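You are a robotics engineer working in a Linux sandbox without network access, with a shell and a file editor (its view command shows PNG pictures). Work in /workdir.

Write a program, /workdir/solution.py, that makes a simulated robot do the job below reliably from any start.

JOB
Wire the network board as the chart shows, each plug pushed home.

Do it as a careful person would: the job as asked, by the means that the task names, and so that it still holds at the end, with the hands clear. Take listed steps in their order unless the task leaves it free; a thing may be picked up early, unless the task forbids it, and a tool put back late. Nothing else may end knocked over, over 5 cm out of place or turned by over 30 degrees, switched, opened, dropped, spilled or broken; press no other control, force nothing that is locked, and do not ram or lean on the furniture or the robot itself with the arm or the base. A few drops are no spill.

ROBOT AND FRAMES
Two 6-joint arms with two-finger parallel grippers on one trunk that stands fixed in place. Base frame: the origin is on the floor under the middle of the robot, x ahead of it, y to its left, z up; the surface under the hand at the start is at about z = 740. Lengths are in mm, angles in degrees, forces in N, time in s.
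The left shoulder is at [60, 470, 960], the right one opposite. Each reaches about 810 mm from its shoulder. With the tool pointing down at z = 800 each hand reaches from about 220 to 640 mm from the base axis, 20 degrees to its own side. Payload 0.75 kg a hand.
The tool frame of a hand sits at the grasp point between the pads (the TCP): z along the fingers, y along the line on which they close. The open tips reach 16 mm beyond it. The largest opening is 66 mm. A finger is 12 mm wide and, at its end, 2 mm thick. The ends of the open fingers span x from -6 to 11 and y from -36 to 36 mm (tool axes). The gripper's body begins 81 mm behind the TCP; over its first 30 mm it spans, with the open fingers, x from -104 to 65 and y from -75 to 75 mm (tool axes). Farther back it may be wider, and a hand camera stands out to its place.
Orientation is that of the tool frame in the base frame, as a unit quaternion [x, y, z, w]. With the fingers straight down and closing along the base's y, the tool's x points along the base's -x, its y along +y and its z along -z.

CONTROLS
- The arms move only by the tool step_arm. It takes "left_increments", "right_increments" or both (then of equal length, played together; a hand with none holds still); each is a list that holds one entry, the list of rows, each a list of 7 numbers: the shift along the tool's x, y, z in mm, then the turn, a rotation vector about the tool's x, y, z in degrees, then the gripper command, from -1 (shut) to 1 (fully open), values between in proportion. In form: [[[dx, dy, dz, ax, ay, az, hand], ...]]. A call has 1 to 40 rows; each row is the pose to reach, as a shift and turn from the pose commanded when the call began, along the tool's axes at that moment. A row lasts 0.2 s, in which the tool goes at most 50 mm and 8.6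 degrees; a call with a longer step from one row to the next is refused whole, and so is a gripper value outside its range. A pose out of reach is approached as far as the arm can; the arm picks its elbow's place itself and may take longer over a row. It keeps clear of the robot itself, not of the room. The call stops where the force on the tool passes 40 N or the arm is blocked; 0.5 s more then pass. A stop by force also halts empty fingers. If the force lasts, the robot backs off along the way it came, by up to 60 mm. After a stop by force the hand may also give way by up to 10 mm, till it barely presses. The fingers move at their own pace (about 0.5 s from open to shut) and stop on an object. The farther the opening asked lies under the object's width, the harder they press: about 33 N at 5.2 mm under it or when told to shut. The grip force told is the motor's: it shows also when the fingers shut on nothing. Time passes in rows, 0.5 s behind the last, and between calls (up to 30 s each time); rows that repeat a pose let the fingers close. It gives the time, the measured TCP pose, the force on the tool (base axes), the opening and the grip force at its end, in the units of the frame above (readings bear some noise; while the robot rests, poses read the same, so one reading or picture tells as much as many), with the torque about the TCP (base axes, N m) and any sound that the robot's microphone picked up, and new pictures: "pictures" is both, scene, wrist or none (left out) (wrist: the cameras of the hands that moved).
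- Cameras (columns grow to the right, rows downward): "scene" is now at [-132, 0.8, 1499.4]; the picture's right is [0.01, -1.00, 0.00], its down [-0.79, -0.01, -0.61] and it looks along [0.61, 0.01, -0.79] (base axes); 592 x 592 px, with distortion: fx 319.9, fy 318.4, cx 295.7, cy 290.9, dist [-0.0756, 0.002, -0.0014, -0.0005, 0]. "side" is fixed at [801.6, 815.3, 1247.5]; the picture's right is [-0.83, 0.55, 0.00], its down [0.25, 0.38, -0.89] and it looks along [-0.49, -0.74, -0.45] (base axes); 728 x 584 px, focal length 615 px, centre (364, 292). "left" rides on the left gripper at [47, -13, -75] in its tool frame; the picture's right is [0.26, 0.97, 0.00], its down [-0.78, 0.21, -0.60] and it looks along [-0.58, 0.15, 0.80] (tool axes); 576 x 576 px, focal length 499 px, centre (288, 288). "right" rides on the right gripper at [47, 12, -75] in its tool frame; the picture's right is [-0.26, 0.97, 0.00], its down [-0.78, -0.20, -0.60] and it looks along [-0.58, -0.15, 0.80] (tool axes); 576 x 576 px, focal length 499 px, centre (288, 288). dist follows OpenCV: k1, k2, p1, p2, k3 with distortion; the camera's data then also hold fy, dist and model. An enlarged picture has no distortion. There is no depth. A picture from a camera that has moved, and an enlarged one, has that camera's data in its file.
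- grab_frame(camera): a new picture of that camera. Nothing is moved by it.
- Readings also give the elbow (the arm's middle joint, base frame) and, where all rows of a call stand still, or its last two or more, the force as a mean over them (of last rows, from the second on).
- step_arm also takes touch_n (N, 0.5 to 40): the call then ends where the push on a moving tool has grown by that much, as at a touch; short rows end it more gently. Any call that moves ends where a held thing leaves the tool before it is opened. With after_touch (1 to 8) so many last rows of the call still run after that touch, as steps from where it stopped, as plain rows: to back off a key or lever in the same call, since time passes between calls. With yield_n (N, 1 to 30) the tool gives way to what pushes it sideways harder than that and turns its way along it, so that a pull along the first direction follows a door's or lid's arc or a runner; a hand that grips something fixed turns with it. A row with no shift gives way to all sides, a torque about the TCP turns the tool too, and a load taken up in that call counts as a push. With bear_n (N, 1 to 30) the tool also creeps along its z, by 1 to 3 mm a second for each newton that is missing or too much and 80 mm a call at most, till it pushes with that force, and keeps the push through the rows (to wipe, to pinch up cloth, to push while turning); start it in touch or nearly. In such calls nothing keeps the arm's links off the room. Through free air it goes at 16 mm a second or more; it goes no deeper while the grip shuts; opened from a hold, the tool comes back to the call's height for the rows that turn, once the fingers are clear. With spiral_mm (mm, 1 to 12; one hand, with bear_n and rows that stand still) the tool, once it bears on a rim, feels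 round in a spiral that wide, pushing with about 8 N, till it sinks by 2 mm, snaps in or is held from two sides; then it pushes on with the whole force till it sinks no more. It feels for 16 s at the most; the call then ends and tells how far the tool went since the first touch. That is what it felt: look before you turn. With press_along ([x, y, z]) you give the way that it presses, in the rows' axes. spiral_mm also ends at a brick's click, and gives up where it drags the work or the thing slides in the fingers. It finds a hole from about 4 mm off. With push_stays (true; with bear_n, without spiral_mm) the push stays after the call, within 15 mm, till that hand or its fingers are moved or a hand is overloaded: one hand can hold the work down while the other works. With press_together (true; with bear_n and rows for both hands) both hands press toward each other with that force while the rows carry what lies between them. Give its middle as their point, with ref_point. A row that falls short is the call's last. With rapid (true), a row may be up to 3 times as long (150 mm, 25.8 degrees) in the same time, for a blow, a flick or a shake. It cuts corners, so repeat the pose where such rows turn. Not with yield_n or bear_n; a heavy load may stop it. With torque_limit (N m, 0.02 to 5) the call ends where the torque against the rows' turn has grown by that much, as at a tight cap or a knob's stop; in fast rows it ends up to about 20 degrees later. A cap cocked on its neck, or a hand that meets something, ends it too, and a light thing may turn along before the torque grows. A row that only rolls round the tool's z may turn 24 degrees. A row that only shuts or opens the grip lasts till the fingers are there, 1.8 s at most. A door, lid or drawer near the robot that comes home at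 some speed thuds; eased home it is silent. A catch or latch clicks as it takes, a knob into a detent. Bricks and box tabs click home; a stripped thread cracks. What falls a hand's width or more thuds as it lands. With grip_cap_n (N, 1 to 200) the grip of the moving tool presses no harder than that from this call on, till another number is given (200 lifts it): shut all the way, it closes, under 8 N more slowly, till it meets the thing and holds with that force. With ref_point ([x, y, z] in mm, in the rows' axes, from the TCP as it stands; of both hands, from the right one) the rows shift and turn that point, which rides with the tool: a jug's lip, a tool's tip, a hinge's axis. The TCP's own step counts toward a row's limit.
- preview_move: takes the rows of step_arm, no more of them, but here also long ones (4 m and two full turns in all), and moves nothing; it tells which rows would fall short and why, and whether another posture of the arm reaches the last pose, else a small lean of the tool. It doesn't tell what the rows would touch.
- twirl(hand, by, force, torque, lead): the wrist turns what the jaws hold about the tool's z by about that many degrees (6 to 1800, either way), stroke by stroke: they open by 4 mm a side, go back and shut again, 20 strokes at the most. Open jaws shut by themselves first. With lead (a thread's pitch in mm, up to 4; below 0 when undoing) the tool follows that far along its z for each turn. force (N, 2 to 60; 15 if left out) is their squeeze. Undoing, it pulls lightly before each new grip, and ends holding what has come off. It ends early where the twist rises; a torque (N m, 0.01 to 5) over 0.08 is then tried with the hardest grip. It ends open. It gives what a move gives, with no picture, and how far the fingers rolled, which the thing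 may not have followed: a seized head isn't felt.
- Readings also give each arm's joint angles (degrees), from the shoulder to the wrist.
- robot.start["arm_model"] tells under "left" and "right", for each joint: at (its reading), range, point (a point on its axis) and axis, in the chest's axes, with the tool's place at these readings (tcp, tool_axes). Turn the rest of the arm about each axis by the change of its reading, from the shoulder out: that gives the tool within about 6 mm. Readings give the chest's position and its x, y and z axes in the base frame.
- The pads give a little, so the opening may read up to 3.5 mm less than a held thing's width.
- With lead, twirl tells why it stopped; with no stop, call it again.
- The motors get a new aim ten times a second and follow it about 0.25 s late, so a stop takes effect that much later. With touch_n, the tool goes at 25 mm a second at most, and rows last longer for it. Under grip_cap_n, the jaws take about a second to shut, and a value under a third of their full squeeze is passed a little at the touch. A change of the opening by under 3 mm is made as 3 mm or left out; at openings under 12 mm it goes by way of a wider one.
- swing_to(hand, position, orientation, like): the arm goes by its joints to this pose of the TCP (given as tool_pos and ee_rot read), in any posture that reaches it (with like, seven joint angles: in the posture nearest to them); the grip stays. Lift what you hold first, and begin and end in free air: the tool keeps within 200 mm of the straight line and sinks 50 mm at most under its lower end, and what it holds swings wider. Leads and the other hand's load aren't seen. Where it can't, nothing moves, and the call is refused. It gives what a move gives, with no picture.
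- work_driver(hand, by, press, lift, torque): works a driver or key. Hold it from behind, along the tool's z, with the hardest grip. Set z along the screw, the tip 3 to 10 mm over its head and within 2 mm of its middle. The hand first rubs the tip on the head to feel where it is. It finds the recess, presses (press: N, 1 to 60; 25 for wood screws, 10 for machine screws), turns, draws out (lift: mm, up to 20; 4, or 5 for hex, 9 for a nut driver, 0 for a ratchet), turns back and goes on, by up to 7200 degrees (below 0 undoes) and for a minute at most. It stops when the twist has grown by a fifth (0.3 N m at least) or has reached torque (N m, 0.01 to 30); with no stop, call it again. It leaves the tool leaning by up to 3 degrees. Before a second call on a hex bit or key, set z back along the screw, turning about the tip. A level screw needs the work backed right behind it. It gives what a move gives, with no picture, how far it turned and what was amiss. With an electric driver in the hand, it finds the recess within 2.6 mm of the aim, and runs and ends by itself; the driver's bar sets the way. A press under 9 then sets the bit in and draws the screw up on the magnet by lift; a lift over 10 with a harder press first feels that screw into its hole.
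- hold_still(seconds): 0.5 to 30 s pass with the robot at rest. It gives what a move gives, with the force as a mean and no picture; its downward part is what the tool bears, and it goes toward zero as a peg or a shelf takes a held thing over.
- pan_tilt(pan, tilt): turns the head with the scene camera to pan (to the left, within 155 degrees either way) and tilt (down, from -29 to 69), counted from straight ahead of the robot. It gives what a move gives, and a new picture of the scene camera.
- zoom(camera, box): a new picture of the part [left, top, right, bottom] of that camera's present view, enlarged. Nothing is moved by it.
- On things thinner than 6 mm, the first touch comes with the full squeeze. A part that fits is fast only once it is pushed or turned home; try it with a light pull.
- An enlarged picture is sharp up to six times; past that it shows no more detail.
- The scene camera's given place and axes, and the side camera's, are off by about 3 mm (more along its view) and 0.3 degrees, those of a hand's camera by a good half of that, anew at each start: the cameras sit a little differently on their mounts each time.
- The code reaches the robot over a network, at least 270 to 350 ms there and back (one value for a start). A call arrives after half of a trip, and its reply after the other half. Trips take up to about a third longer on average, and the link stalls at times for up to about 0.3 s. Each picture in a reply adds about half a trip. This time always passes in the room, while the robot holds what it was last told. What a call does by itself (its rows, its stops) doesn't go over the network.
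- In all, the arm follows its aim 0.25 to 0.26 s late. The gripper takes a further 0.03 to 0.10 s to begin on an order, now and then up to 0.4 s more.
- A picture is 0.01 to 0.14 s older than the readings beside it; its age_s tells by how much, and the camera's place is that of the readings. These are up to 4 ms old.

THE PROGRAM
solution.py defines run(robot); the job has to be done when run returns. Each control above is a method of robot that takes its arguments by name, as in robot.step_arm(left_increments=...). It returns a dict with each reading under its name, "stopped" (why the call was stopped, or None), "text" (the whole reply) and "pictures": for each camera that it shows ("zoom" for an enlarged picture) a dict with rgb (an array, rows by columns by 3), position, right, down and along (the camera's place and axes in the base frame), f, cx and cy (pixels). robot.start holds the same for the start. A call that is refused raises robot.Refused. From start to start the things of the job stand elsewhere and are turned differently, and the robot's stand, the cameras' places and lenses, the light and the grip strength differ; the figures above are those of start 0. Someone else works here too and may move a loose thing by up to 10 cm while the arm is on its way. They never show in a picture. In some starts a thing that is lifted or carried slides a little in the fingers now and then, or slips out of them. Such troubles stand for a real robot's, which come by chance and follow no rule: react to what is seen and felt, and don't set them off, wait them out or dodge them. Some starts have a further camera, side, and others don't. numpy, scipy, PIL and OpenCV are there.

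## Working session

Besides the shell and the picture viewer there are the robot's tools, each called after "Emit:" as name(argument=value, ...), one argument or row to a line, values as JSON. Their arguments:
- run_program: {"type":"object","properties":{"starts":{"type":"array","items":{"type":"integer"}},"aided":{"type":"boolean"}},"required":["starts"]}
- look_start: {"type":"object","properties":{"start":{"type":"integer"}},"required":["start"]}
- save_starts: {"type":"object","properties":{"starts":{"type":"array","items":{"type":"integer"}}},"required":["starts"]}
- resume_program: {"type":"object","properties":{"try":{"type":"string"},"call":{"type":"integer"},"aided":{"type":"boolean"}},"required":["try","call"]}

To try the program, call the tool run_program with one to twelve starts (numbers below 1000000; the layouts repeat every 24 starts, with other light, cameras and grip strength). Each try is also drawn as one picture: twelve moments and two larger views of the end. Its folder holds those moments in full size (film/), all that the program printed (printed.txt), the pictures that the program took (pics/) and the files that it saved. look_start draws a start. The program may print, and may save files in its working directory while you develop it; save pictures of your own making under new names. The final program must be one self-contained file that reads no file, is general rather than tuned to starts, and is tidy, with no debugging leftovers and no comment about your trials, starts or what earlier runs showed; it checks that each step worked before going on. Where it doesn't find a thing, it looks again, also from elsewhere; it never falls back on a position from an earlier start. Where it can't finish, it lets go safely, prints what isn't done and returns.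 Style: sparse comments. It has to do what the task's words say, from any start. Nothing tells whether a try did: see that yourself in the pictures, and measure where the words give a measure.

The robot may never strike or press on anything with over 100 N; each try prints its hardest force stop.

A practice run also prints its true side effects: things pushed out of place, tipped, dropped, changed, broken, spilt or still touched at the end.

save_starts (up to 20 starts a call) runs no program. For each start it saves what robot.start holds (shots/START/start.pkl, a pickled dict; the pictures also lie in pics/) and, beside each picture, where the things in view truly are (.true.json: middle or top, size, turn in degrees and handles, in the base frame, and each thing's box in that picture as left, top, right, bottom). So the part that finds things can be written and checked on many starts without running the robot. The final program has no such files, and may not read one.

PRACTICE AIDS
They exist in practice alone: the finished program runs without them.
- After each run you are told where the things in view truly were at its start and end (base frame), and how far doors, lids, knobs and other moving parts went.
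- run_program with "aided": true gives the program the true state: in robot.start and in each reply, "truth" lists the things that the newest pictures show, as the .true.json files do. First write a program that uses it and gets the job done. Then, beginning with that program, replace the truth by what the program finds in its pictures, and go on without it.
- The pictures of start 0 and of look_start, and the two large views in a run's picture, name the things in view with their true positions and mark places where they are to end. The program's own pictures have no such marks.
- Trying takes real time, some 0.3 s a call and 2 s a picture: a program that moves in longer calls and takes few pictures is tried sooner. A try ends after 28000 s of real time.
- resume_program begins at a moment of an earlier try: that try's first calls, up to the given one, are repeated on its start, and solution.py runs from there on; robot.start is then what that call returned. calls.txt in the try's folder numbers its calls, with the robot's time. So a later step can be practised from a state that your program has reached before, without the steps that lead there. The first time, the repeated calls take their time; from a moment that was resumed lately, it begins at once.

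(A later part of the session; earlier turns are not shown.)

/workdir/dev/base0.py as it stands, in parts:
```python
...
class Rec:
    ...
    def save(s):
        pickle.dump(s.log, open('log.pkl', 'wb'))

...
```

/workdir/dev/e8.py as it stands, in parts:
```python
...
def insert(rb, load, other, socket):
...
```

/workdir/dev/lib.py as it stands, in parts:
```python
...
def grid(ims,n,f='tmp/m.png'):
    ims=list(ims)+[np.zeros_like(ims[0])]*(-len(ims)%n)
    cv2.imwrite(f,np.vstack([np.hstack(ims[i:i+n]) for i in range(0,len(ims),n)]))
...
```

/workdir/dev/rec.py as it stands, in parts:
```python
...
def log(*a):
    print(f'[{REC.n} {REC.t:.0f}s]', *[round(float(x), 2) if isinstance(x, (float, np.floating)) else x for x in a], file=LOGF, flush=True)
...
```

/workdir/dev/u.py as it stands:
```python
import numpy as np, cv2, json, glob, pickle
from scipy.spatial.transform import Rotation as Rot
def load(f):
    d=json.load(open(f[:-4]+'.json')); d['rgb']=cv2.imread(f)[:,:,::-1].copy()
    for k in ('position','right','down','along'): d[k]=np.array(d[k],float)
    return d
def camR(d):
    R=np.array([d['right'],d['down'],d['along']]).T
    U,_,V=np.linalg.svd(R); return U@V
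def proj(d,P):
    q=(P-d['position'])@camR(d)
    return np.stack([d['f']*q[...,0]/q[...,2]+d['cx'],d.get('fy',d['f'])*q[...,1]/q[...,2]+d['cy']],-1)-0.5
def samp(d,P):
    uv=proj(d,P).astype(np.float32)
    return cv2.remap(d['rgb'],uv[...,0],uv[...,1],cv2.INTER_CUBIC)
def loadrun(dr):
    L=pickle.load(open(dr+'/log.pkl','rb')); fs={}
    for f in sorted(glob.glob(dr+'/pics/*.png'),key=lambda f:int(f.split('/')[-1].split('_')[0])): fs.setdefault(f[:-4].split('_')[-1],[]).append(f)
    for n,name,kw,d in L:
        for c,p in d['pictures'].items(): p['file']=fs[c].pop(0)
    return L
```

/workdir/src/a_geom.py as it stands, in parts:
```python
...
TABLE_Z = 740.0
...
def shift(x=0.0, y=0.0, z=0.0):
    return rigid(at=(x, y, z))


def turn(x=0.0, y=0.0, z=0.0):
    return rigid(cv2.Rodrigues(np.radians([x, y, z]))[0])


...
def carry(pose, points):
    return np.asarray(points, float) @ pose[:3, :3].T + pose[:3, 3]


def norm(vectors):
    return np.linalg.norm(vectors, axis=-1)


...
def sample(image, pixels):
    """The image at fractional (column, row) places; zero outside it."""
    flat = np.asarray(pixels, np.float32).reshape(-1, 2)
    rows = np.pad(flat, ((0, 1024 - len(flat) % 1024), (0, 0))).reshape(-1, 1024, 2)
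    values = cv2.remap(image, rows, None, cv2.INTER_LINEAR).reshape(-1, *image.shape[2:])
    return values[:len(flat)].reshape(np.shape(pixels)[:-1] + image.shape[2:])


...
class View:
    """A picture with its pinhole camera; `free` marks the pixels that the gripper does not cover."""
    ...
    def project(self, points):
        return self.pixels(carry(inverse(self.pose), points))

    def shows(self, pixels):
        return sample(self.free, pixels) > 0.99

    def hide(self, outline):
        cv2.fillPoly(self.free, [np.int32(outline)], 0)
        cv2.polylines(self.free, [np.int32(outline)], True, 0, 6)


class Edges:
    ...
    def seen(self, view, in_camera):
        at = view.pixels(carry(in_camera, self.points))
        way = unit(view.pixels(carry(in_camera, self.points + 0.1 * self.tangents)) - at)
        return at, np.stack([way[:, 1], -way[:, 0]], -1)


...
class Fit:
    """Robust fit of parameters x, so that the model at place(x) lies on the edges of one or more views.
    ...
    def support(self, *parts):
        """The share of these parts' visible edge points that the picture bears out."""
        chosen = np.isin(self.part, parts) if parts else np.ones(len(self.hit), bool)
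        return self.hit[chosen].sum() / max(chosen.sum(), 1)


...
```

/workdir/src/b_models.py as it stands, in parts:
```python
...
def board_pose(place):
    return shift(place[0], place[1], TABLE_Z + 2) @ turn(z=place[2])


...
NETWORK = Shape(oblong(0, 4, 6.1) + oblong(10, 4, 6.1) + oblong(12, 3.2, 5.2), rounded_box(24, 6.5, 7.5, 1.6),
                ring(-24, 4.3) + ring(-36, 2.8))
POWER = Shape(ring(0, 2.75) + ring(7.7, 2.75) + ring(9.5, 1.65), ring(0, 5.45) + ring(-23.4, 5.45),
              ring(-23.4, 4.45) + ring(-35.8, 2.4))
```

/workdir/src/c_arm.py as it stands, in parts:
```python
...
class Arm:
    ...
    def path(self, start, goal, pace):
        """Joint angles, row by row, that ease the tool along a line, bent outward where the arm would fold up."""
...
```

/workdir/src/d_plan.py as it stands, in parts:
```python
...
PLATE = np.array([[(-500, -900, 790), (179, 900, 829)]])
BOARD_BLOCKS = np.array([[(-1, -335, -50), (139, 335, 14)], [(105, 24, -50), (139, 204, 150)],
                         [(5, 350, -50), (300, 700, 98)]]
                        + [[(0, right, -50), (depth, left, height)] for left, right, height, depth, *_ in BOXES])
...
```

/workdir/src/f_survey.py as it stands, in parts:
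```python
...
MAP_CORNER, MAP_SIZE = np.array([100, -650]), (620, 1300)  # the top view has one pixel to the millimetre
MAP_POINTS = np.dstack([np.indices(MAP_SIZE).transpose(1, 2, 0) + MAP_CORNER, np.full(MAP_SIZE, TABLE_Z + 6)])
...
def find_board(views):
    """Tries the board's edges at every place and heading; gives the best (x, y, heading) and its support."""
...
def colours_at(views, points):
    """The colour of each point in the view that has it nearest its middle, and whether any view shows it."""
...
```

```bash
cd /workdir && cat dev/lib.py dev/show.py tmp/ed.py tmp/lg dev/lag.py dev/e2.py
```

```text
import sys,glob; sys.path[:0]=['/workdir/dev']
from u import *
for _f in sorted(glob.glob('/workdir/src/*.py')): exec(compile(open(_f).read(),_f,'exec'))
np.set_printoptions(suppress=True,linewidth=200,precision=2)
def tool(d,h): return rigid(Rot.from_quat(d[h+'_ee_rot']).as_matrix(),d[h+'_tool_pos'])
def draw(v,items,box=None,k=2,im=None):
    im=np.ascontiguousarray((v.rgb if im is None else im).clip(0,255).astype(np.uint8)[:,:,::-1]); x0,y0,x1,y1=box or (0,0,im.shape[1],im.shape[0])
    im=cv2.warpAffine(im,np.array([[k,0,(.5-x0)*k-.5],[0,k,(.5-y0)*k-.5]]),(int((x1-x0)*k),int((y1-y0)*k)),flags=cv2.INTER_CUBIC)
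    for P,c in items:
        for q in v.project(P): cv2.circle(im,tuple(np.rint(((q+.5-[x0,y0])*k-.5).clip(-1e4,1e4)).astype(int).tolist()),1 if k>=1 else 0,c,-1)
    return im
def grid(ims,n,f='tmp/m.png'):
    ims=list(ims)+[np.zeros_like(ims[0])]*(-len(ims)%n)
    cv2.imwrite(f,np.vstack([np.hstack(ims[i:i+n]) for i in range(0,len(ims),n)]))
def onplane(v,px,z):
    d=v.pose[:3,:3]@np.r_[(np.array(px,float)-v.centre)/v.focal,1]; return v.pose[:3,3]+d*(z-v.pose[2,3])/d[2]
"""show.py RUN call... : wrist pictures with the fitted models of those calls"""
from lib import *
def show(dr,calls,k=.7,ncol=4):
    L=loadrun(dr); N=pickle.load(open(dr+'/notes.pkl','rb')); ims=[]
    for c in calls:
        for side,p in L[c][3]['pictures'].items():
            v=View(load(p['file'])); items=[]; n=[x for x in N if x[0]==c and x[1] in('locate','ins')]
            if n:
                _,tag,d=n[-1]; v.pose=d['cam'] if tag=='ins' else d['cams'][-1]; S=NETWORK if d['net'] else POWER
                items=[(carry(d['plug'],S.edges(v,inverse(v.pose)@d['plug']).points),(0,0,255))]
                if tag=='ins': items.append((carry(d['board'],BOARD.points[BOARD.weight>0]),(0,255,0)))
            im=cv2.resize(draw(v,items,k=1,im=255*(v.rgb/255)**.7),(int(576*k),)*2,interpolation=cv2.INTER_AREA); cv2.putText(im,f'{c} {side}',(5,18),0,.6,(255,0,255),2); ims.append(im)
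    return ims
if __name__=='__main__':
    ims=[];k=.7;a=sys.argv[1:]
    if a[0][:2]=='k=': k=float(a.pop(0)[2:])
    for x in a:
        if x.isdigit(): ims+=show(dr,[int(x)],k)
        else: dr='runs/'+x
    grid(ims,min(len(ims),int(1650/576/k)))
import glob
def rep(a,b,files=None):
    hits=[p for p in (files or sorted(glob.glob('/workdir/src/*.py'))) if a in open(p).read()]
    assert len(hits)==1,(hits,a)
    s=open(hits[0]).read(); assert s.count(a)==1,(s.count(a),a); open(hits[0],'w').write(s.replace(a,b))
def between(a,z,b,files=None):
    """replace from the start of a up to the start of z"""
    hits=[p for p in (files or sorted(glob.glob('/workdir/src/*.py'))) if a in open(p).read()]
    assert len(hits)==1,(hits,a)
    s=open(hits[0]).read(); assert s.count(a)==1,a; i=s.index(a); j=s.index(z,i+1) if z else len(s); open(hits[0],'w').write(s[:i]+b+s[j:])
#!/bin/bash
# lg RUN [grep pattern]
grep -v "^ \|^$" /workdir/runs/$1/log.txt | grep -E -- "${2:-.}" | sed 's/\[ */[/g; s/\. /.0 /g; s/-0\.0/0/g; s/; the commanded pose.*//; s/(the readings.*//' | tr -s ' ' | cut -c1-${3:-190}
from lib import *
class Fake:
    def __init__(s,L):
        s.start=dict(L[0][3]); s.start['pictures']={c:load(p['file']) for c,p in L[0][3]['pictures'].items()}
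def replay(dr):
    L=loadrun(dr); rig=Rig(Fake(L))
    for n,name,kw,d in L[1:]:
        if 'time_s' not in d: continue
        q0={a.side:a.joints for a in rig.arms}; rig.now=d
        for a in rig.arms:
            if name=='swing_to' and kw['hand']==a.side: a.command=rigid(Rot.from_quat(kw['orientation']).as_matrix(),kw['position'])
            if a.side+'_increments' in kw:
                a.command=a.command@twist(kw[a.side+'_increments'][0][-1][:6]); a.command=a.reading if d['stopped'] else a.command; q=a.joints; c=a.solve(a.command,q); T,ax,pt=a.chain(q)
                tau=np.cross(ax,T[:3,3]-pt)@a.read('force')/1000+ax@a.read('ft_torque')
                yield n,a,q0[a.side],q,c,tau
if __name__=='__main__':
    for n,a,q0,q,c,tau in replay(sys.argv[1]):
        if int(sys.argv[2])<=n<=int(sys.argv[3]): print(n,a.side[0],' | '.join('%5.2f>%5.2f'%(c[j]-q0[j],c[j]-q[j]) if abs(c[j]-q0[j])<9 else '    *>%5.2f'%(c[j]-q[j]) for j in range(6)),tau.round(1))
import cv2
def sproj(d,P):
    R=np.array([d['right'],d['down'],d['along']]); q=(np.asarray(P,float)-d['position'])@R.T
    K=np.array([[d['f'],0,d['cx']],[0,d['fy'],d['cy']],[0,0,1]])
    return cv2.projectPoints(q,np.zeros(3),np.zeros(3),K,np.array(d['dist'],float))[0][:,0]
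def main(rb):
    b=[t for t in rb.start['truth'] if t['name']=='network board'][0]
    yb=b['yaw']+90; Rb=Rot.from_euler('z',yb,degrees=True).as_matrix(); c=np.array([*b['centre'][:2],740.])
    W=lambda p:np.array(p,float)@Rb.T+c
    move(rb,'right',[300,-400,1000],aim(0,20)); move(rb,'left',[300,400,1000],aim(0,20))
    d=rb.grab_frame(camera='scene')['pictures']['scene']
    uv=sproj(d,W([[u,v,w] for u,w in((-430,0),(-20,60)) for v in(-490,490)]))
    lo,hi=np.maximum(uv.min(0),0),np.minimum(uv.max(0),591); side=hi[1]-lo[1]; n=int(np.ceil((hi[0]-lo[0])/side*1.02))
    for x in np.linspace(lo[0],hi[0]-side,n): rb.zoom(camera='scene',box=[int(x),int(lo[1]),int(x)+int(side),int(lo[1])+int(side)])
    uv=sproj(d,W([[u,v,w] for u,w in((-70,0),(260,250)) for v in(-240,240)]))
    rb.zoom(camera='scene',box=[*map(int,uv.min(0)),*map(int,uv.max(0))])
    for h,s in(('left',1),('right',-1)):
        for p,y,pt,ro in [([-160,200,110],0,30,0),([-170,280,130],-35,30,0),([-170,120,130],35,30,0),([-150,200,200],0,0,0),([-200,150,110],60,30,0),([-140,90,80],0,35,0),([-140,260,80],0,30,15)]:
            p=W([p[0],p[1]*s,p[2]])
            move(rb,h,p,aim(yb+y*s,pt,ro*s),pictures='wrist',hold=2); show(rb,h,str(p.round()))
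        move(rb,h,[330,250*s,880],aim(0,0),grip=-.5,hold=2,pictures='wrist')
        move(rb,h,[300,400*s,1000],aim(0,20),grip=1)
```

```bash
cd /workdir; cat dev/u.py; for d in runs/018_*; do echo $d $(tail -2 $d/log.txt | tr '\n' ' '); done; ls runs/018_start26/pics runs/005_start0/pics | head -40
```

```text
import numpy as np, cv2, json, glob, pickle
from scipy.spatial.transform import Rotation as Rot
def load(f):
    d=json.load(open(f[:-4]+'.json')); d['rgb']=cv2.imread(f)[:,:,::-1].copy()
    for k in ('position','right','down','along'): d[k]=np.array(d[k],float)
    return d
def camR(d):
    R=np.array([d['right'],d['down'],d['along']]).T
    U,_,V=np.linalg.svd(R); return U@V
def proj(d,P):
    q=(P-d['position'])@camR(d)
    return np.stack([d['f']*q[...,0]/q[...,2]+d['cx'],d.get('fy',d['f'])*q[...,1]/q[...,2]+d['cy']],-1)-0.5
def samp(d,P):
    uv=proj(d,P).astype(np.float32)
    return cv2.remap(d['rgb'],uv[...,0],uv[...,1],cv2.INTER_CUBIC)
def loadrun(dr):
    L=pickle.load(open(dr+'/log.pkl','rb')); fs={}
    for f in sorted(glob.glob(dr+'/pics/*.png'),key=lambda f:int(f.split('/')[-1].split('_')[0])): fs.setdefault(f[:-4].split('_')[-1],[]).append(f)
    for n,name,kw,d in L:
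        for c,p in d['pictures'].items(): p['file']=fs[c].pop(0)
    return L
runs/018_start26 [7 11s] (array([509.18, 61.86, -1.46]), 0.9345679012345679) [7 11s] real 53.48 cpu 11.63
runs/018_start27 [7 9s] (array([509.56, 60.93, 3. ]), 0.9524969549330086) [7 9s] real 40.35 cpu 11.98
runs/018_start29 [7 10s] (array([533.73, 52.75, -1.85]), 0.8322411533420708) [7 10s] real 51.93 cpu 11.35
runs/018_start30 [7 10s] (array([488.92, -24.13, 0.65]), 0.9083769633507853) [7 10s] real 61.72 cpu 11.88
runs/018_start32 [7 10s] (array([500.4 , 42.39, -4.4 ]), 0.8939393939393939) [7 10s] real 60.91 cpu 11.63
runs/018_start33 [7 10s] (array([509.77, 44.59, 4.83]), 0.7783375314861462) [7 10s] real 51.41 cpu 12.46
runs/018_start34 [7 9s] (array([501.4 , 60.39, -4.24]), 0.9067484662576687) [7 9s] real 52.97 cpu 12.31
runs/018_start37 [7 10s] (array([497.15, -44.35, -5.67]), 0.9633507853403142) [7 10s] real 52.69 cpu 12.43
runs/018_start39 [7 9s] (array([518.62, -39.35, -2.23]), 0.9615894039735099) [7 9s] real 60.56 cpu 11.64
runs/018_start40 [7 9s] (array([510.38, -8.71, -4.85]), 0.7574578469520103) [7 9s] real 53.32 cpu 11.55
runs/018_start42 [7 10s] (array([519.52, 23.78, 0.4 ]), 0.9403973509933775) [7 10s] real 61.35 cpu 11.69
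runs/018_start44 [7 9s] (array([507.38, 39.96, 3.2 ]), 0.9377382465057179) [7 9s] real 52.02 cpu 11.66
runs/005_start0/pics:
000_left.json
000_left.png
000_right.json
000_right.png
000_scene.json
000_scene.png
000_side.json
000_side.png
003_scene.json
003_scene.png
004_zoom.json
004_zoom.png
005_zoom.json
005_zoom.png
006_zoom.json
006_zoom.png
007_zoom.json
007_zoom.png
008_left.json
008_left.png
009_left.json
009_left.png
011_left.json
011_left.png
012_left.json
012_left.png
014_left.json
014_left.png
015_left.json
015_left.png
017_left.json
017_left.png
018_left.json
018_left.png
021_right.json
021_right.png
022_right.json
022_right.png
024_right.json
```

```bash
cd /workdir && cat > dev/sv.py <<'E'
from lib import *
import os
def sets():
    out=[]
    for d in sorted(glob.glob('runs/005_*')+glob.glob('runs/018_*'),key=lambda d:int(d.split('start')[1])%24):
        fs=sorted(glob.glob(d+'/pics/*zoom.png'))
        out.append((int(d.split('start')[1])%24,d,fs[:-1] if '005_s' in d else fs))
    return out
def get(k):
    n,d,fs=sets()[k]; V=[View(load(f)) for f in fs]; c=f'tmp/board{n}.npy'
    if not os.path.exists(c): np.save(c,find_board(V)[0])
    return V,np.load(c)
if __name__=='__main__':
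    ims=[]
    for k in map(int,sys.argv[1:]):
        V,b=get(k); c,ok=colours_at(V,MAP_POINTS); ims.append(c[70:520,100:1200][::-1,::-1,::-1].clip(0,255).astype(np.uint8))
    grid([cv2.resize(i,None,fx=.75,fy=.75,interpolation=cv2.INTER_AREA) for i in ims],2)
E
PYTHONPATH=dev python dev/sv.py 2 3 5 6 8 9 10 13 || rm tmp/m.png
```

```text
Traceback (most recent call last):
  File "/workdir/dev/sv.py", line 1, in <module>
    from lib import *
  File "/workdir/dev/lib.py", line 2, in <module>
    from u import *
  File "/workdir/dev/u.py", line 1, in <module>
    import numpy as np, cv2, json, glob, pickle
ModuleNotFoundError: No module named 'cv2'
```

View /workdir/tmp/m.png

```text
The path /workdir/tmp/m.png does not exist. Please provide a valid path.
```

View /workdir/tmp/m.png

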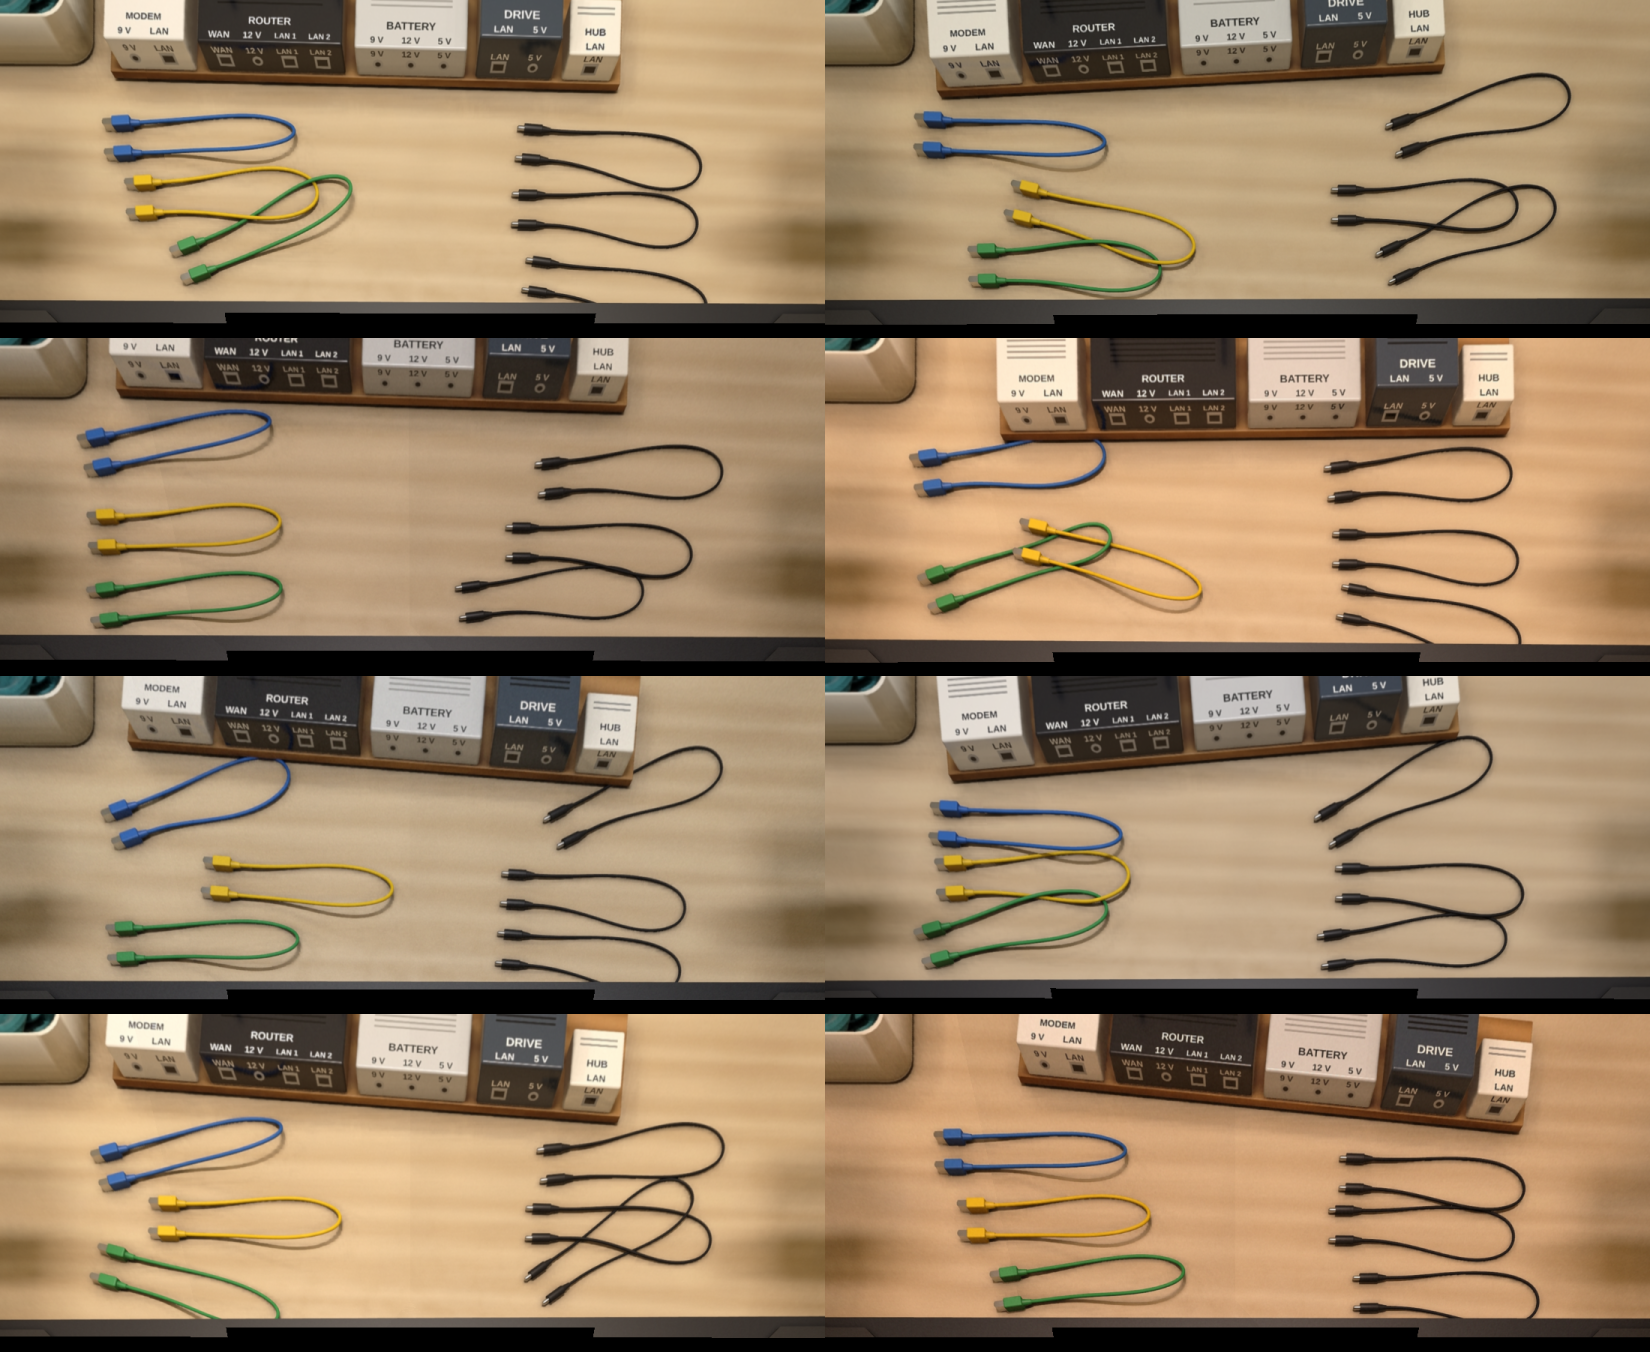

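```bash
cd /workdir && sed -i 's/fx=.75,fy=.75/fx=.5,fy=.5/; s/for i in ims\],2)/for i in ims],3)/' dev/sv.py && python dev/sv.py 0 1 4 7 11 12 14 15 16 17 18 19 20 21 22 23 && ls -la tmp/m.png
```

```text
-rw-r--r-- 1 agent agent 2359874 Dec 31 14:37 tmp/m.png
```

View /workdir/tmp/m.png

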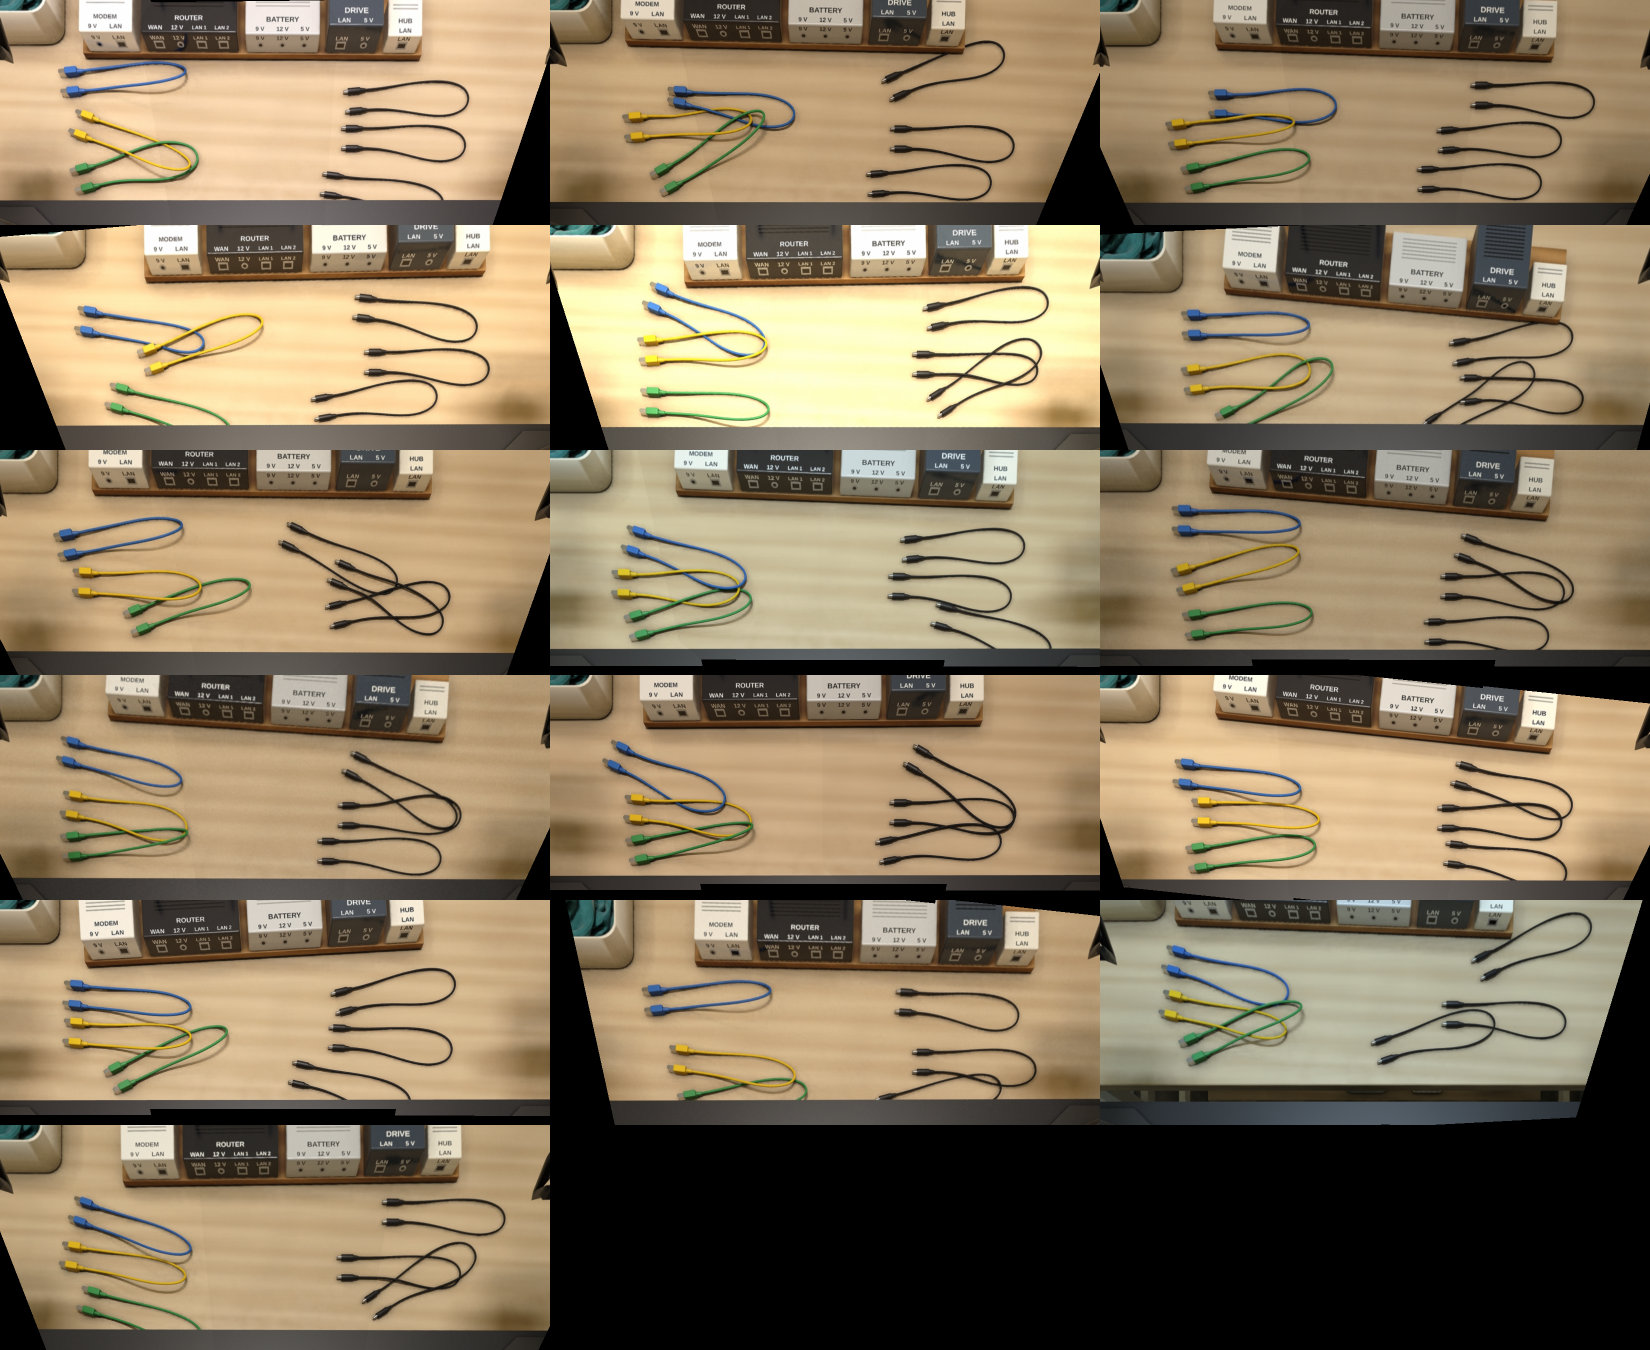

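```bash
cd /workdir
cat > tmp/c1.py <<'E'
import sys; sys.path.insert(0,'dev')
from sv import *
for k in range(24):
    V,b=get(k); n,d,_=sets()[k]; T=pickle.load(open(d+'/log.pkl','rb'))[0][3]['truth']
    B=T[0]; off=b[:2]-carry(shift(*B['centre'])@turn(z=B['yaw']+90),(-69,0,0))[:2]
    c,ok=colours_at(V,MAP_POINTS); tab=np.median(c[140:330,250:1050].reshape(-1,3),0); s=''
    P=[t for t in T if 'plug' in t['name']]
    for t in P[1::2][:4]:
        i,j=np.rint(t['centre'][:2]+off-MAP_CORNER).astype(int); s+=str((np.median(c[i-3:i+4,j-8:j].reshape(-1,3),0)/tab).round(2))
    print(n,off.round(),tab.round(),s)
E
python tmp/c1.py
```

```text
0 [ 1. -7.] [241. 206. 164.] [0.32 0.56 1.1 ][1.05 1.07 0.34][0.33 0.7  0.51][0.3  0.32 0.39]
1 [ 2. -3.] [187. 155. 115.] [0.33 0.65 1.34][1.15 1.1  0.25][0.34 0.71 0.5 ][0.27 0.29 0.35]
2 [ 0. -3.] [213. 181. 138.] [0.17 0.3  0.64][0.86 0.78 0.19][0.18 0.34 0.17][0.3  0.32 0.38]
3 [2. 2.] [188. 162. 124.] [0.27 0.53 1.11][1.14 1.08 0.31][0.38 0.85 0.62][0.21 0.23 0.26]
4 [-3. -1.] [167. 141. 107.] [0.25 0.49 1.02][0.65 0.55 0.07][0.18 0.46 0.25][0.25 0.27 0.32]
5 [7. 1.] [182. 154. 121.] [0.16 0.25 0.55][0.82 0.73 0.14][0.26 0.66 0.42][0.32 0.33 0.4 ]
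6 [-2. -2.] [225. 177. 130.] [0.16 0.23 0.44][1.02 0.96 0.3 ][0.16 0.29 0.14][0.32 0.32 0.37]
7 [ 4. -1.] [255. 219. 163.] [0.33 0.61 1.25][0.98 1.03 0.46][0.42 0.86 0.65][0.3  0.31 0.36]
8 [-6. -2.] [191. 168. 136.] [0.17 0.28 0.58][1.11 1.05 0.35][0.31 0.7  0.5 ][0.26 0.29 0.35]
9 [ 1. -3.] [192. 165. 134.] [0.29 0.56 1.15][1.11 1.05 0.28][0.32 0.76 0.54][0.28 0.3  0.38]
10 [-3.  1.] [224. 187. 140.] [0.2  0.36 0.75][1.11 1.06 0.35][0.38 0.83 0.6 ][0.24 0.24 0.29]
11 [-1.  0.] [254. 254. 195.] [0.39 0.58 1.1 ][0.91 0.81 0.21][0.43 0.8  0.57][0.36 0.34 0.4 ]
12 [1. 5.] [190. 166. 130.] [0.17 0.26 0.54][0.57 0.46 0.09][0.16 0.31 0.16][0.25 0.27 0.31]
13 [-5.  3.] [206. 159. 116.] [0.17 0.26 0.56][0.77 0.67 0.12][0.17 0.32 0.15][0.27 0.28 0.33]
14 [-1.  4.] [201. 169. 126.] [0.16 0.24 0.45][0.85 0.75 0.15][0.17 0.34 0.17][0.38 0.41 0.49]
15 [ 4. -2.] [198. 186. 152.] [0.33 0.63 1.27][1.12 1.06 0.29][0.29 0.65 0.44][0.28 0.3  0.36]
16 [ 5. -5.] [168. 146. 113.] [0.2  0.38 0.87][0.74 0.64 0.1 ][0.36 0.81 0.6 ][0.33 0.35 0.35]
17 [-5. -1.] [190. 161. 123.] [0.24 0.47 0.96][0.85 0.77 0.15][0.15 0.34 0.16][0.24 0.27 0.32]
18 [ 2. -3.] [190. 159. 122.] [0.3  0.62 1.31][1.16 1.09 0.28][0.36 0.85 0.6 ][0.25 0.27 0.32]
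19 [-9.  1.] [223. 190. 145.] [0.18 0.27 0.55][0.57 0.46 0.11][0.19 0.35 0.17][0.26 0.28 0.33]
20 [ 1. -0.] [209. 180. 139.] [0.23 0.42 0.91][1.08 1.01 0.27][0.2  0.46 0.26][0.29 0.3  0.37]
21 [2. 3.] [201. 171. 130.] [0.29 0.55 1.1 ][1.13 1.06 0.3 ][0.39 0.84 0.64][0.28 0.31 0.37]
22 [-2. -8.] [178. 175. 152.] [0.28 0.6  1.22][1.1  1.02 0.28][0.15 0.36 0.19][0.21 0.24 0.3 ]
23 [-9.  1.] [191. 165. 126.] [0.28 0.54 1.12][0.87 0.78 0.16][0.34 0.78 0.55][0.27 0.29 0.35]
```

```bash
cd /workdir && cat > tmp/c2.py <<'E'
import sys; sys.path.insert(0,'dev')
from sv import *
ims=[]
for k in (1,11,14,6):
    V,b=get(k); c,ok=colours_at(V,MAP_POINTS); c=c[110:420,220:1100]
    tab=cv2.resize(cv2.medianBlur(np.uint8(c[::4,::4]),31),c.shape[1::-1]).astype(np.float32)
    r=(c+4)/(tab+4); R,G,B=r.transpose(2,0,1); s=r.max(2)+.15
    f=np.dstack([(B-R)/s,(G-np.maximum(R,B))/s,(np.minimum(R,G)-B)/s]); dark=1-r.max(2)
    ims+=[np.uint8((f*400).clip(0,255))[::-1,::-1],np.uint8((r*200).clip(0,255))[::-1,::-1,::-1]]
grid(ims,2)
E
python tmp/c2.py || rm tmp/m.png
```

```text
(no output)
```

View /workdir/tmp/m.png

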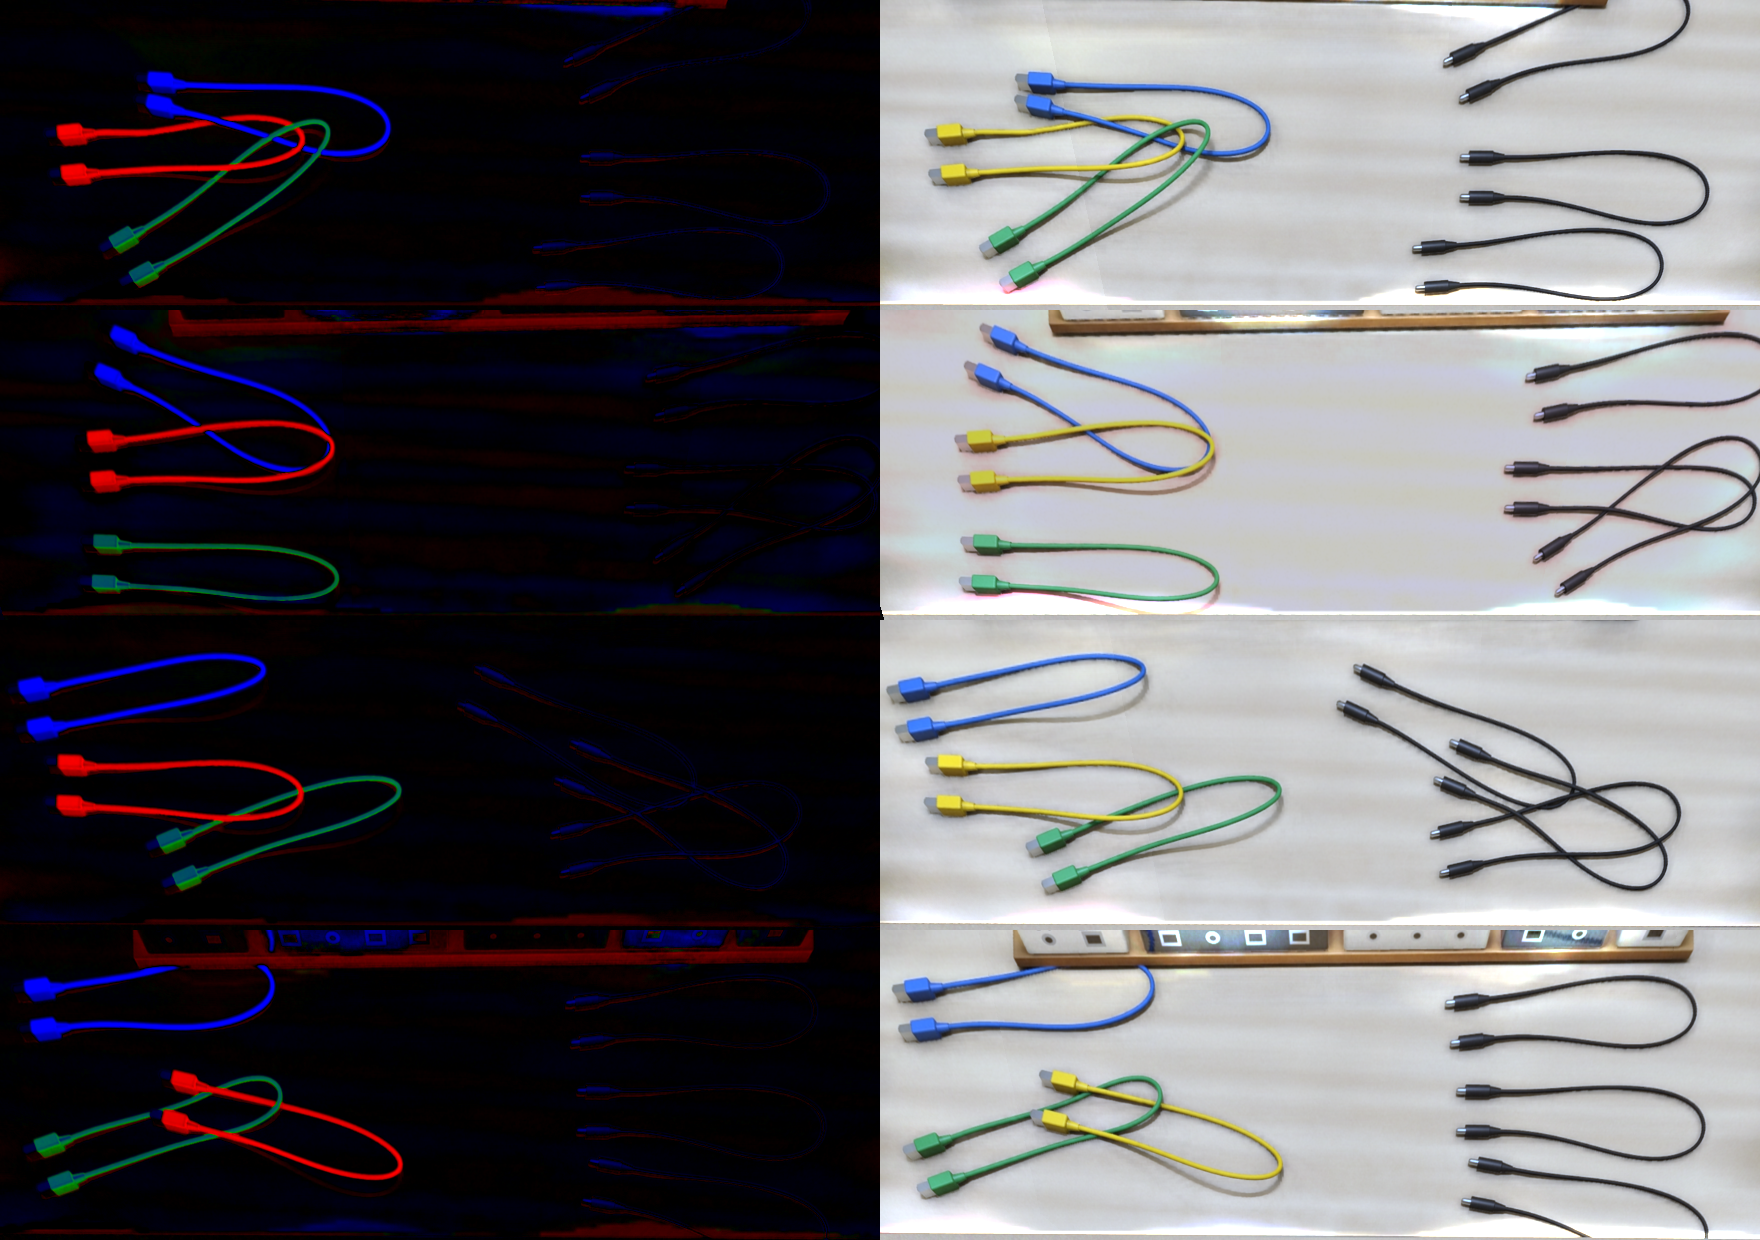

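```bash
cd /workdir && cat >> src/f_survey.py <<'E'


def ramp(values, low, high):
    return np.clip((values - low) / (high - low), 0, 1)


def patch(xs, ys):
    return np.array([(x, y, 0) for x in xs for y in ys], float)


def on_map(layer, points):
    return sample(layer, (np.asarray(points)[..., :2] - MAP_CORNER)[..., ::-1])


def hide_blocks(view, pose, blocks):
    for block in blocks:
        corners = carry(pose, [(x, y, z) for x in block[:, 0] for y in block[:, 1] for z in block[:, 2]])
        outline = cv2.convexHull(np.float32(view.project(np.maximum(corners, (100, -900, TABLE_Z)))))
        view.hide(outline[:, 0])


class Chart:
    """A top view of the table: how much each spot looks like a lead of each colour, and which spots are seen."""

    def __init__(self, views):
        self.views = views
        colours, shown = colours_at(views, MAP_POINTS)
        usual = np.median(colours[shown], 0)
        colours[~shown] = usual
        table = np.float32(cv2.resize(cv2.medianBlur(np.uint8(colours[::4, ::4]), 25), MAP_SIZE[::-1]))
        dim = np.uint8(~shown | ((colours / usual).max(2) < 0.45))
        self.seen = np.float32(shown & (cv2.dilate(cv2.erode(dim, np.ones((25, 25))), np.ones((29, 29))) == 0))
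        red, green, blue = ratio = ((colours + 4) / (table + 4)).transpose(2, 0, 1)
        scale = ratio.max(0) + 0.15
        self.layers = {"blue": ramp(np.minimum(blue - red, 2 * (blue - green)) / scale, 0.2, 0.4),
                       "yellow": ramp((np.minimum(red, green) - blue) / scale, 0.25, 0.45),
                       "green": ramp((green - np.maximum(red, blue)) / scale, 0.08, 0.18)}
        coloured = cv2.dilate(np.max(list(self.layers.values()), 0), np.ones((3, 3)))
        self.layers["black"] = ramp(ratio.max(0), 0.65, 0.42) * ramp((red - blue) / scale, 0.25, 0.1) * (1 - coloured)
        for layer in self.layers.values():
            layer *= self.seen


def find_plugs(chart, colour):
    """Likely plugs of a colour as (score, pose), best first."""
    shape = POWER if colour == "black" else NETWORK
    layer, half = chart.layers[colour], shape.width / 2
    filled = cv2.morphologyEx(layer, cv2.MORPH_CLOSE, np.ones((3, 3)))
    spots = np.argwhere(cv2.distanceTransform(np.uint8(filled > 0.5), cv2.DIST_L2, 3) > half - 2) + MAP_CORNER
    parts = ((2.0, patch(range(-10, 11, 4), np.linspace(1 - half, half - 1, 4))),
             (1.0, patch(range(-14, -40, -4), (-1, 1))),
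             (-0.7, patch(range(24, 33, 4), (-4, 0, 4))),
             (-0.6, patch((17, 20), (-half, half))),
             (-0.7, patch(range(-30, 9, 6), (-half - 7, half + 7))))
    yaws = np.arange(0, 360, 6)
    scores = np.array([sum(weight * on_map(filled, spots[:, None] + carry(turn(z=yaw), points)[:, :2]).mean(1)
                           for weight, points in parts) for yaw in yaws]) / 3
    found = []
    while scores.size and scores.max() > 0.55 and len(found) < 14:
        way, spot = np.unravel_index(scores.argmax(), scores.shape)
        middle = shift(*spots[spot], TABLE_Z + shape.height / 2) @ turn(z=yaws[way])
        view = max(chart.views, key=lambda view: view.shows(view.project(carry(middle, patch((-25, 0, 25), (-9, 9))))).sum())
        fit = Fit([view], shape.edges, lambda x: middle @ shift(*x[:2]) @ turn(z=x[2]) @ shift(shape.body / 2),
                  [2, 2, 6], None, (6, 4, 3))
        found.append((scores.max(), fit.support(), fit.pose))
        scores[:, norm(spots - spots[spot]) < 10] = 0
    return found
E
cat > tmp/c3.py <<'E'
import sys,time; sys.path.insert(0,'dev')
from sv import *
for k in range(24):
    V,b=get(k); t=time.time()
    for v in V: hide_blocks(v,np.eye(4),PLATE+[[0,0,0],[6,0,0]]); hide_blocks(v,board_pose(b),BOARD_BLOCKS)
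    C=Chart(V); s=''
    for c in C.layers: s+=' '+c[:3]+' '+' '.join('%d/%d'%(a*100,f*100) for a,f,_ in find_plugs(C,c)[:9 if c=='black' else 3])
    print(k,s,round(time.time()-t,1))
E
python tmp/c3.py
```

```text
0  blu 99/88 99/92 80/37 yel 99/35 99/58 81/68 gre 99/91 99/85 82/53 bla 94/63 94/69 94/65 91/80 91/72 83/69 82/51 80/57 79/79 0.8
1  blu 98/90 98/68 77/29 yel 100/86 99/88 77/38 gre 100/86 100/78 79/42 bla 98/68 98/71 97/71 97/64 95/79 94/30 91/68 89/65 87/29 0.7
2  blu 100/84 100/79 78/20 yel 100/85 100/89 77/25 gre 99/75 99/86 78/31 bla 96/69 95/77 95/90 94/85 92/58 82/39 82/60 80/80 80/67 0.7
3  blu 99/88 99/84 85/50 yel 99/82 99/78 82/42 gre 100/73 100/74 81/37 bla 98/78 98/66 98/73 96/90 96/73 96/92 81/79 79/67 79/44 0.7
4  blu 99/83 97/41 78/30 yel 99/45 99/88 78/51 gre 100/78 99/82 81/45 bla 97/59 96/63 96/60 96/66 95/76 94/70 83/57 83/61 83/62 0.6
5  blu 99/79 99/88 80/17 yel 99/87 99/86 77/26 gre 99/74 99/73 79/49 bla 98/65 97/72 96/76 95/64 95/75 93/88 84/52 83/48 83/55 0.7
6  blu 99/73 99/81 82/20 yel 99/47 99/57 81/53 gre 100/84 99/92 80/47 bla 95/69 95/64 93/82 92/74 91/78 90/70 84/52 83/65 82/42 0.8
7  blu 99/82 99/87 80/45 yel 95/90 90/95 76/61 gre 99/86 99/85 77/47 bla 96/74 96/68 95/80 93/45 93/65 92/75 90/75 85/36 82/77 0.7
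8  blu 100/89 99/82 77/39 yel 98/79 97/89 76/36 gre 100/72 100/72 77/33 bla 98/66 98/57 93/72 92/65 91/70 84/59 82/52 80/64 80/51 0.8
9  blu 99/83 99/88 82/44 yel 100/85 99/86 77/46 gre 99/75 99/84 83/30 bla 99/85 99/79 96/76 95/81 95/79 94/69 82/63 81/51 81/61 0.8
10  blu 99/89 99/80 78/48 yel 99/76 99/86 82/46 gre 99/82 99/82 80/48 bla 98/60 98/56 97/70 96/67 95/66 94/84 81/68 80/64 80/58 0.7
11  blu 97/37 88/57 80/83 yel 99/90 99/88 76/34 gre 100/91 100/75 80/38 bla 97/56 94/75 94/77 93/76 93/80 91/68 84/30 81/50 78/77 0.7
12  blu 100/88 99/84 83/21 yel 99/91 99/91 78/59 gre 99/88 80/48 bla 98/65 97/65 93/68 83/58 79/73 79/66 78/53 78/51 77/61 0.6
13  blu 99/88 99/83 79/37 yel 99/83 99/82 77/27 gre 99/81 91/41 82/54 bla 95/76 94/58 93/79 92/62 91/67 87/58 87/45 87/31 85/37 0.8
14  blu 99/85 99/89 80/28 yel 99/80 99/85 81/46 gre 100/78 99/79 77/65 bla 97/72 95/69 91/61 89/62 88/67 84/69 78/52 77/60 77/60 0.7
15  blu 99/45 98/44 82/85 yel 99/80 99/91 80/53 gre 99/84 99/90 79/33 bla 96/68 96/69 96/63 95/78 94/75 92/61 92/56 91/25 86/54 0.7
16  blu 99/38 99/80 84/57 yel 99/83 99/91 79/50 gre 99/70 99/79 81/42 bla 95/72 94/75 91/69 91/76 89/70 89/53 79/66 79/58 78/43 0.8
17  blu 99/86 99/88 81/50 yel 99/71 99/83 79/60 gre 100/90 99/85 82/47 bla 97/82 95/70 93/70 92/64 91/66 89/74 85/68 81/47 80/64 0.7
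18  blu 99/35 99/38 79/54 yel 98/82 98/71 78/48 gre 100/78 99/87 82/41 bla 97/80 97/79 96/88 95/66 94/63 92/76 83/64 83/62 81/63 0.7
19  blu 100/43 100/37 83/73 yel 100/89 99/74 79/53 gre 99/83 90/35 81/27 bla 94/77 94/34 94/93 92/82 92/96 92/82 92/71 90/12 88/37 0.7
20  blu 99/36 99/45 84/55 yel 99/84 99/73 79/50 gre 99/86 99/80 77/54 bla 98/75 98/73 93/72 91/64 89/37 89/74 88/31 88/78 87/47 0.8
21  blu 99/85 99/90 82/29 yel 99/75 99/51 79/52 gre 71/36 bla 97/71 97/66 93/70 91/64 84/48 79/50 78/24 77/67 76/58 0.7
22  blu 99/85 99/80 83/68 yel 99/76 99/83 78/42 gre 99/73 99/75 77/36 bla 99/58 98/65 94/75 94/73 92/82 89/60 81/56 80/60 80/51 0.7
23  blu 99/45 99/47 81/51 yel 99/83 99/69 79/60 gre 99/80 99/91 78/44 bla 98/62 98/63 97/66 97/66 97/64 97/62 94/51 87/40 87/50 0.7
```

```bash
cd /workdir && cat >> dev/sv.py <<'E'
def chart(k):
    V,b=get(k)
    for v in V: hide_blocks(v,np.eye(4),PLATE+[[0,0,0],[3,0,0]]); hide_blocks(v,board_pose(b),BOARD_BLOCKS)
    return Chart(V),b
E
cat > tmp/c2.py <<'E'
import sys; sys.path.insert(0,'dev')
from sv import *
ims=[]
for k in (1,15,14,19,12,22,11,20):
    C,b=chart(k); L=C.layers
    im=L['black'][...,None]*[255,255,255]+L['blue'][...,None]*[255,0,0]+L['green'][...,None]*[0,200,0]+L['yellow'][...,None]*[0,200,255]+(1-C.seen)[...,None]*[60,0,60]
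    ims+=[np.uint8(im.clip(0,255))[110:430,200:1080][::-1,::-1]]
grid(ims,2)
E
python tmp/c2.py || rm tmp/m.png
```

```text
(no output)
```

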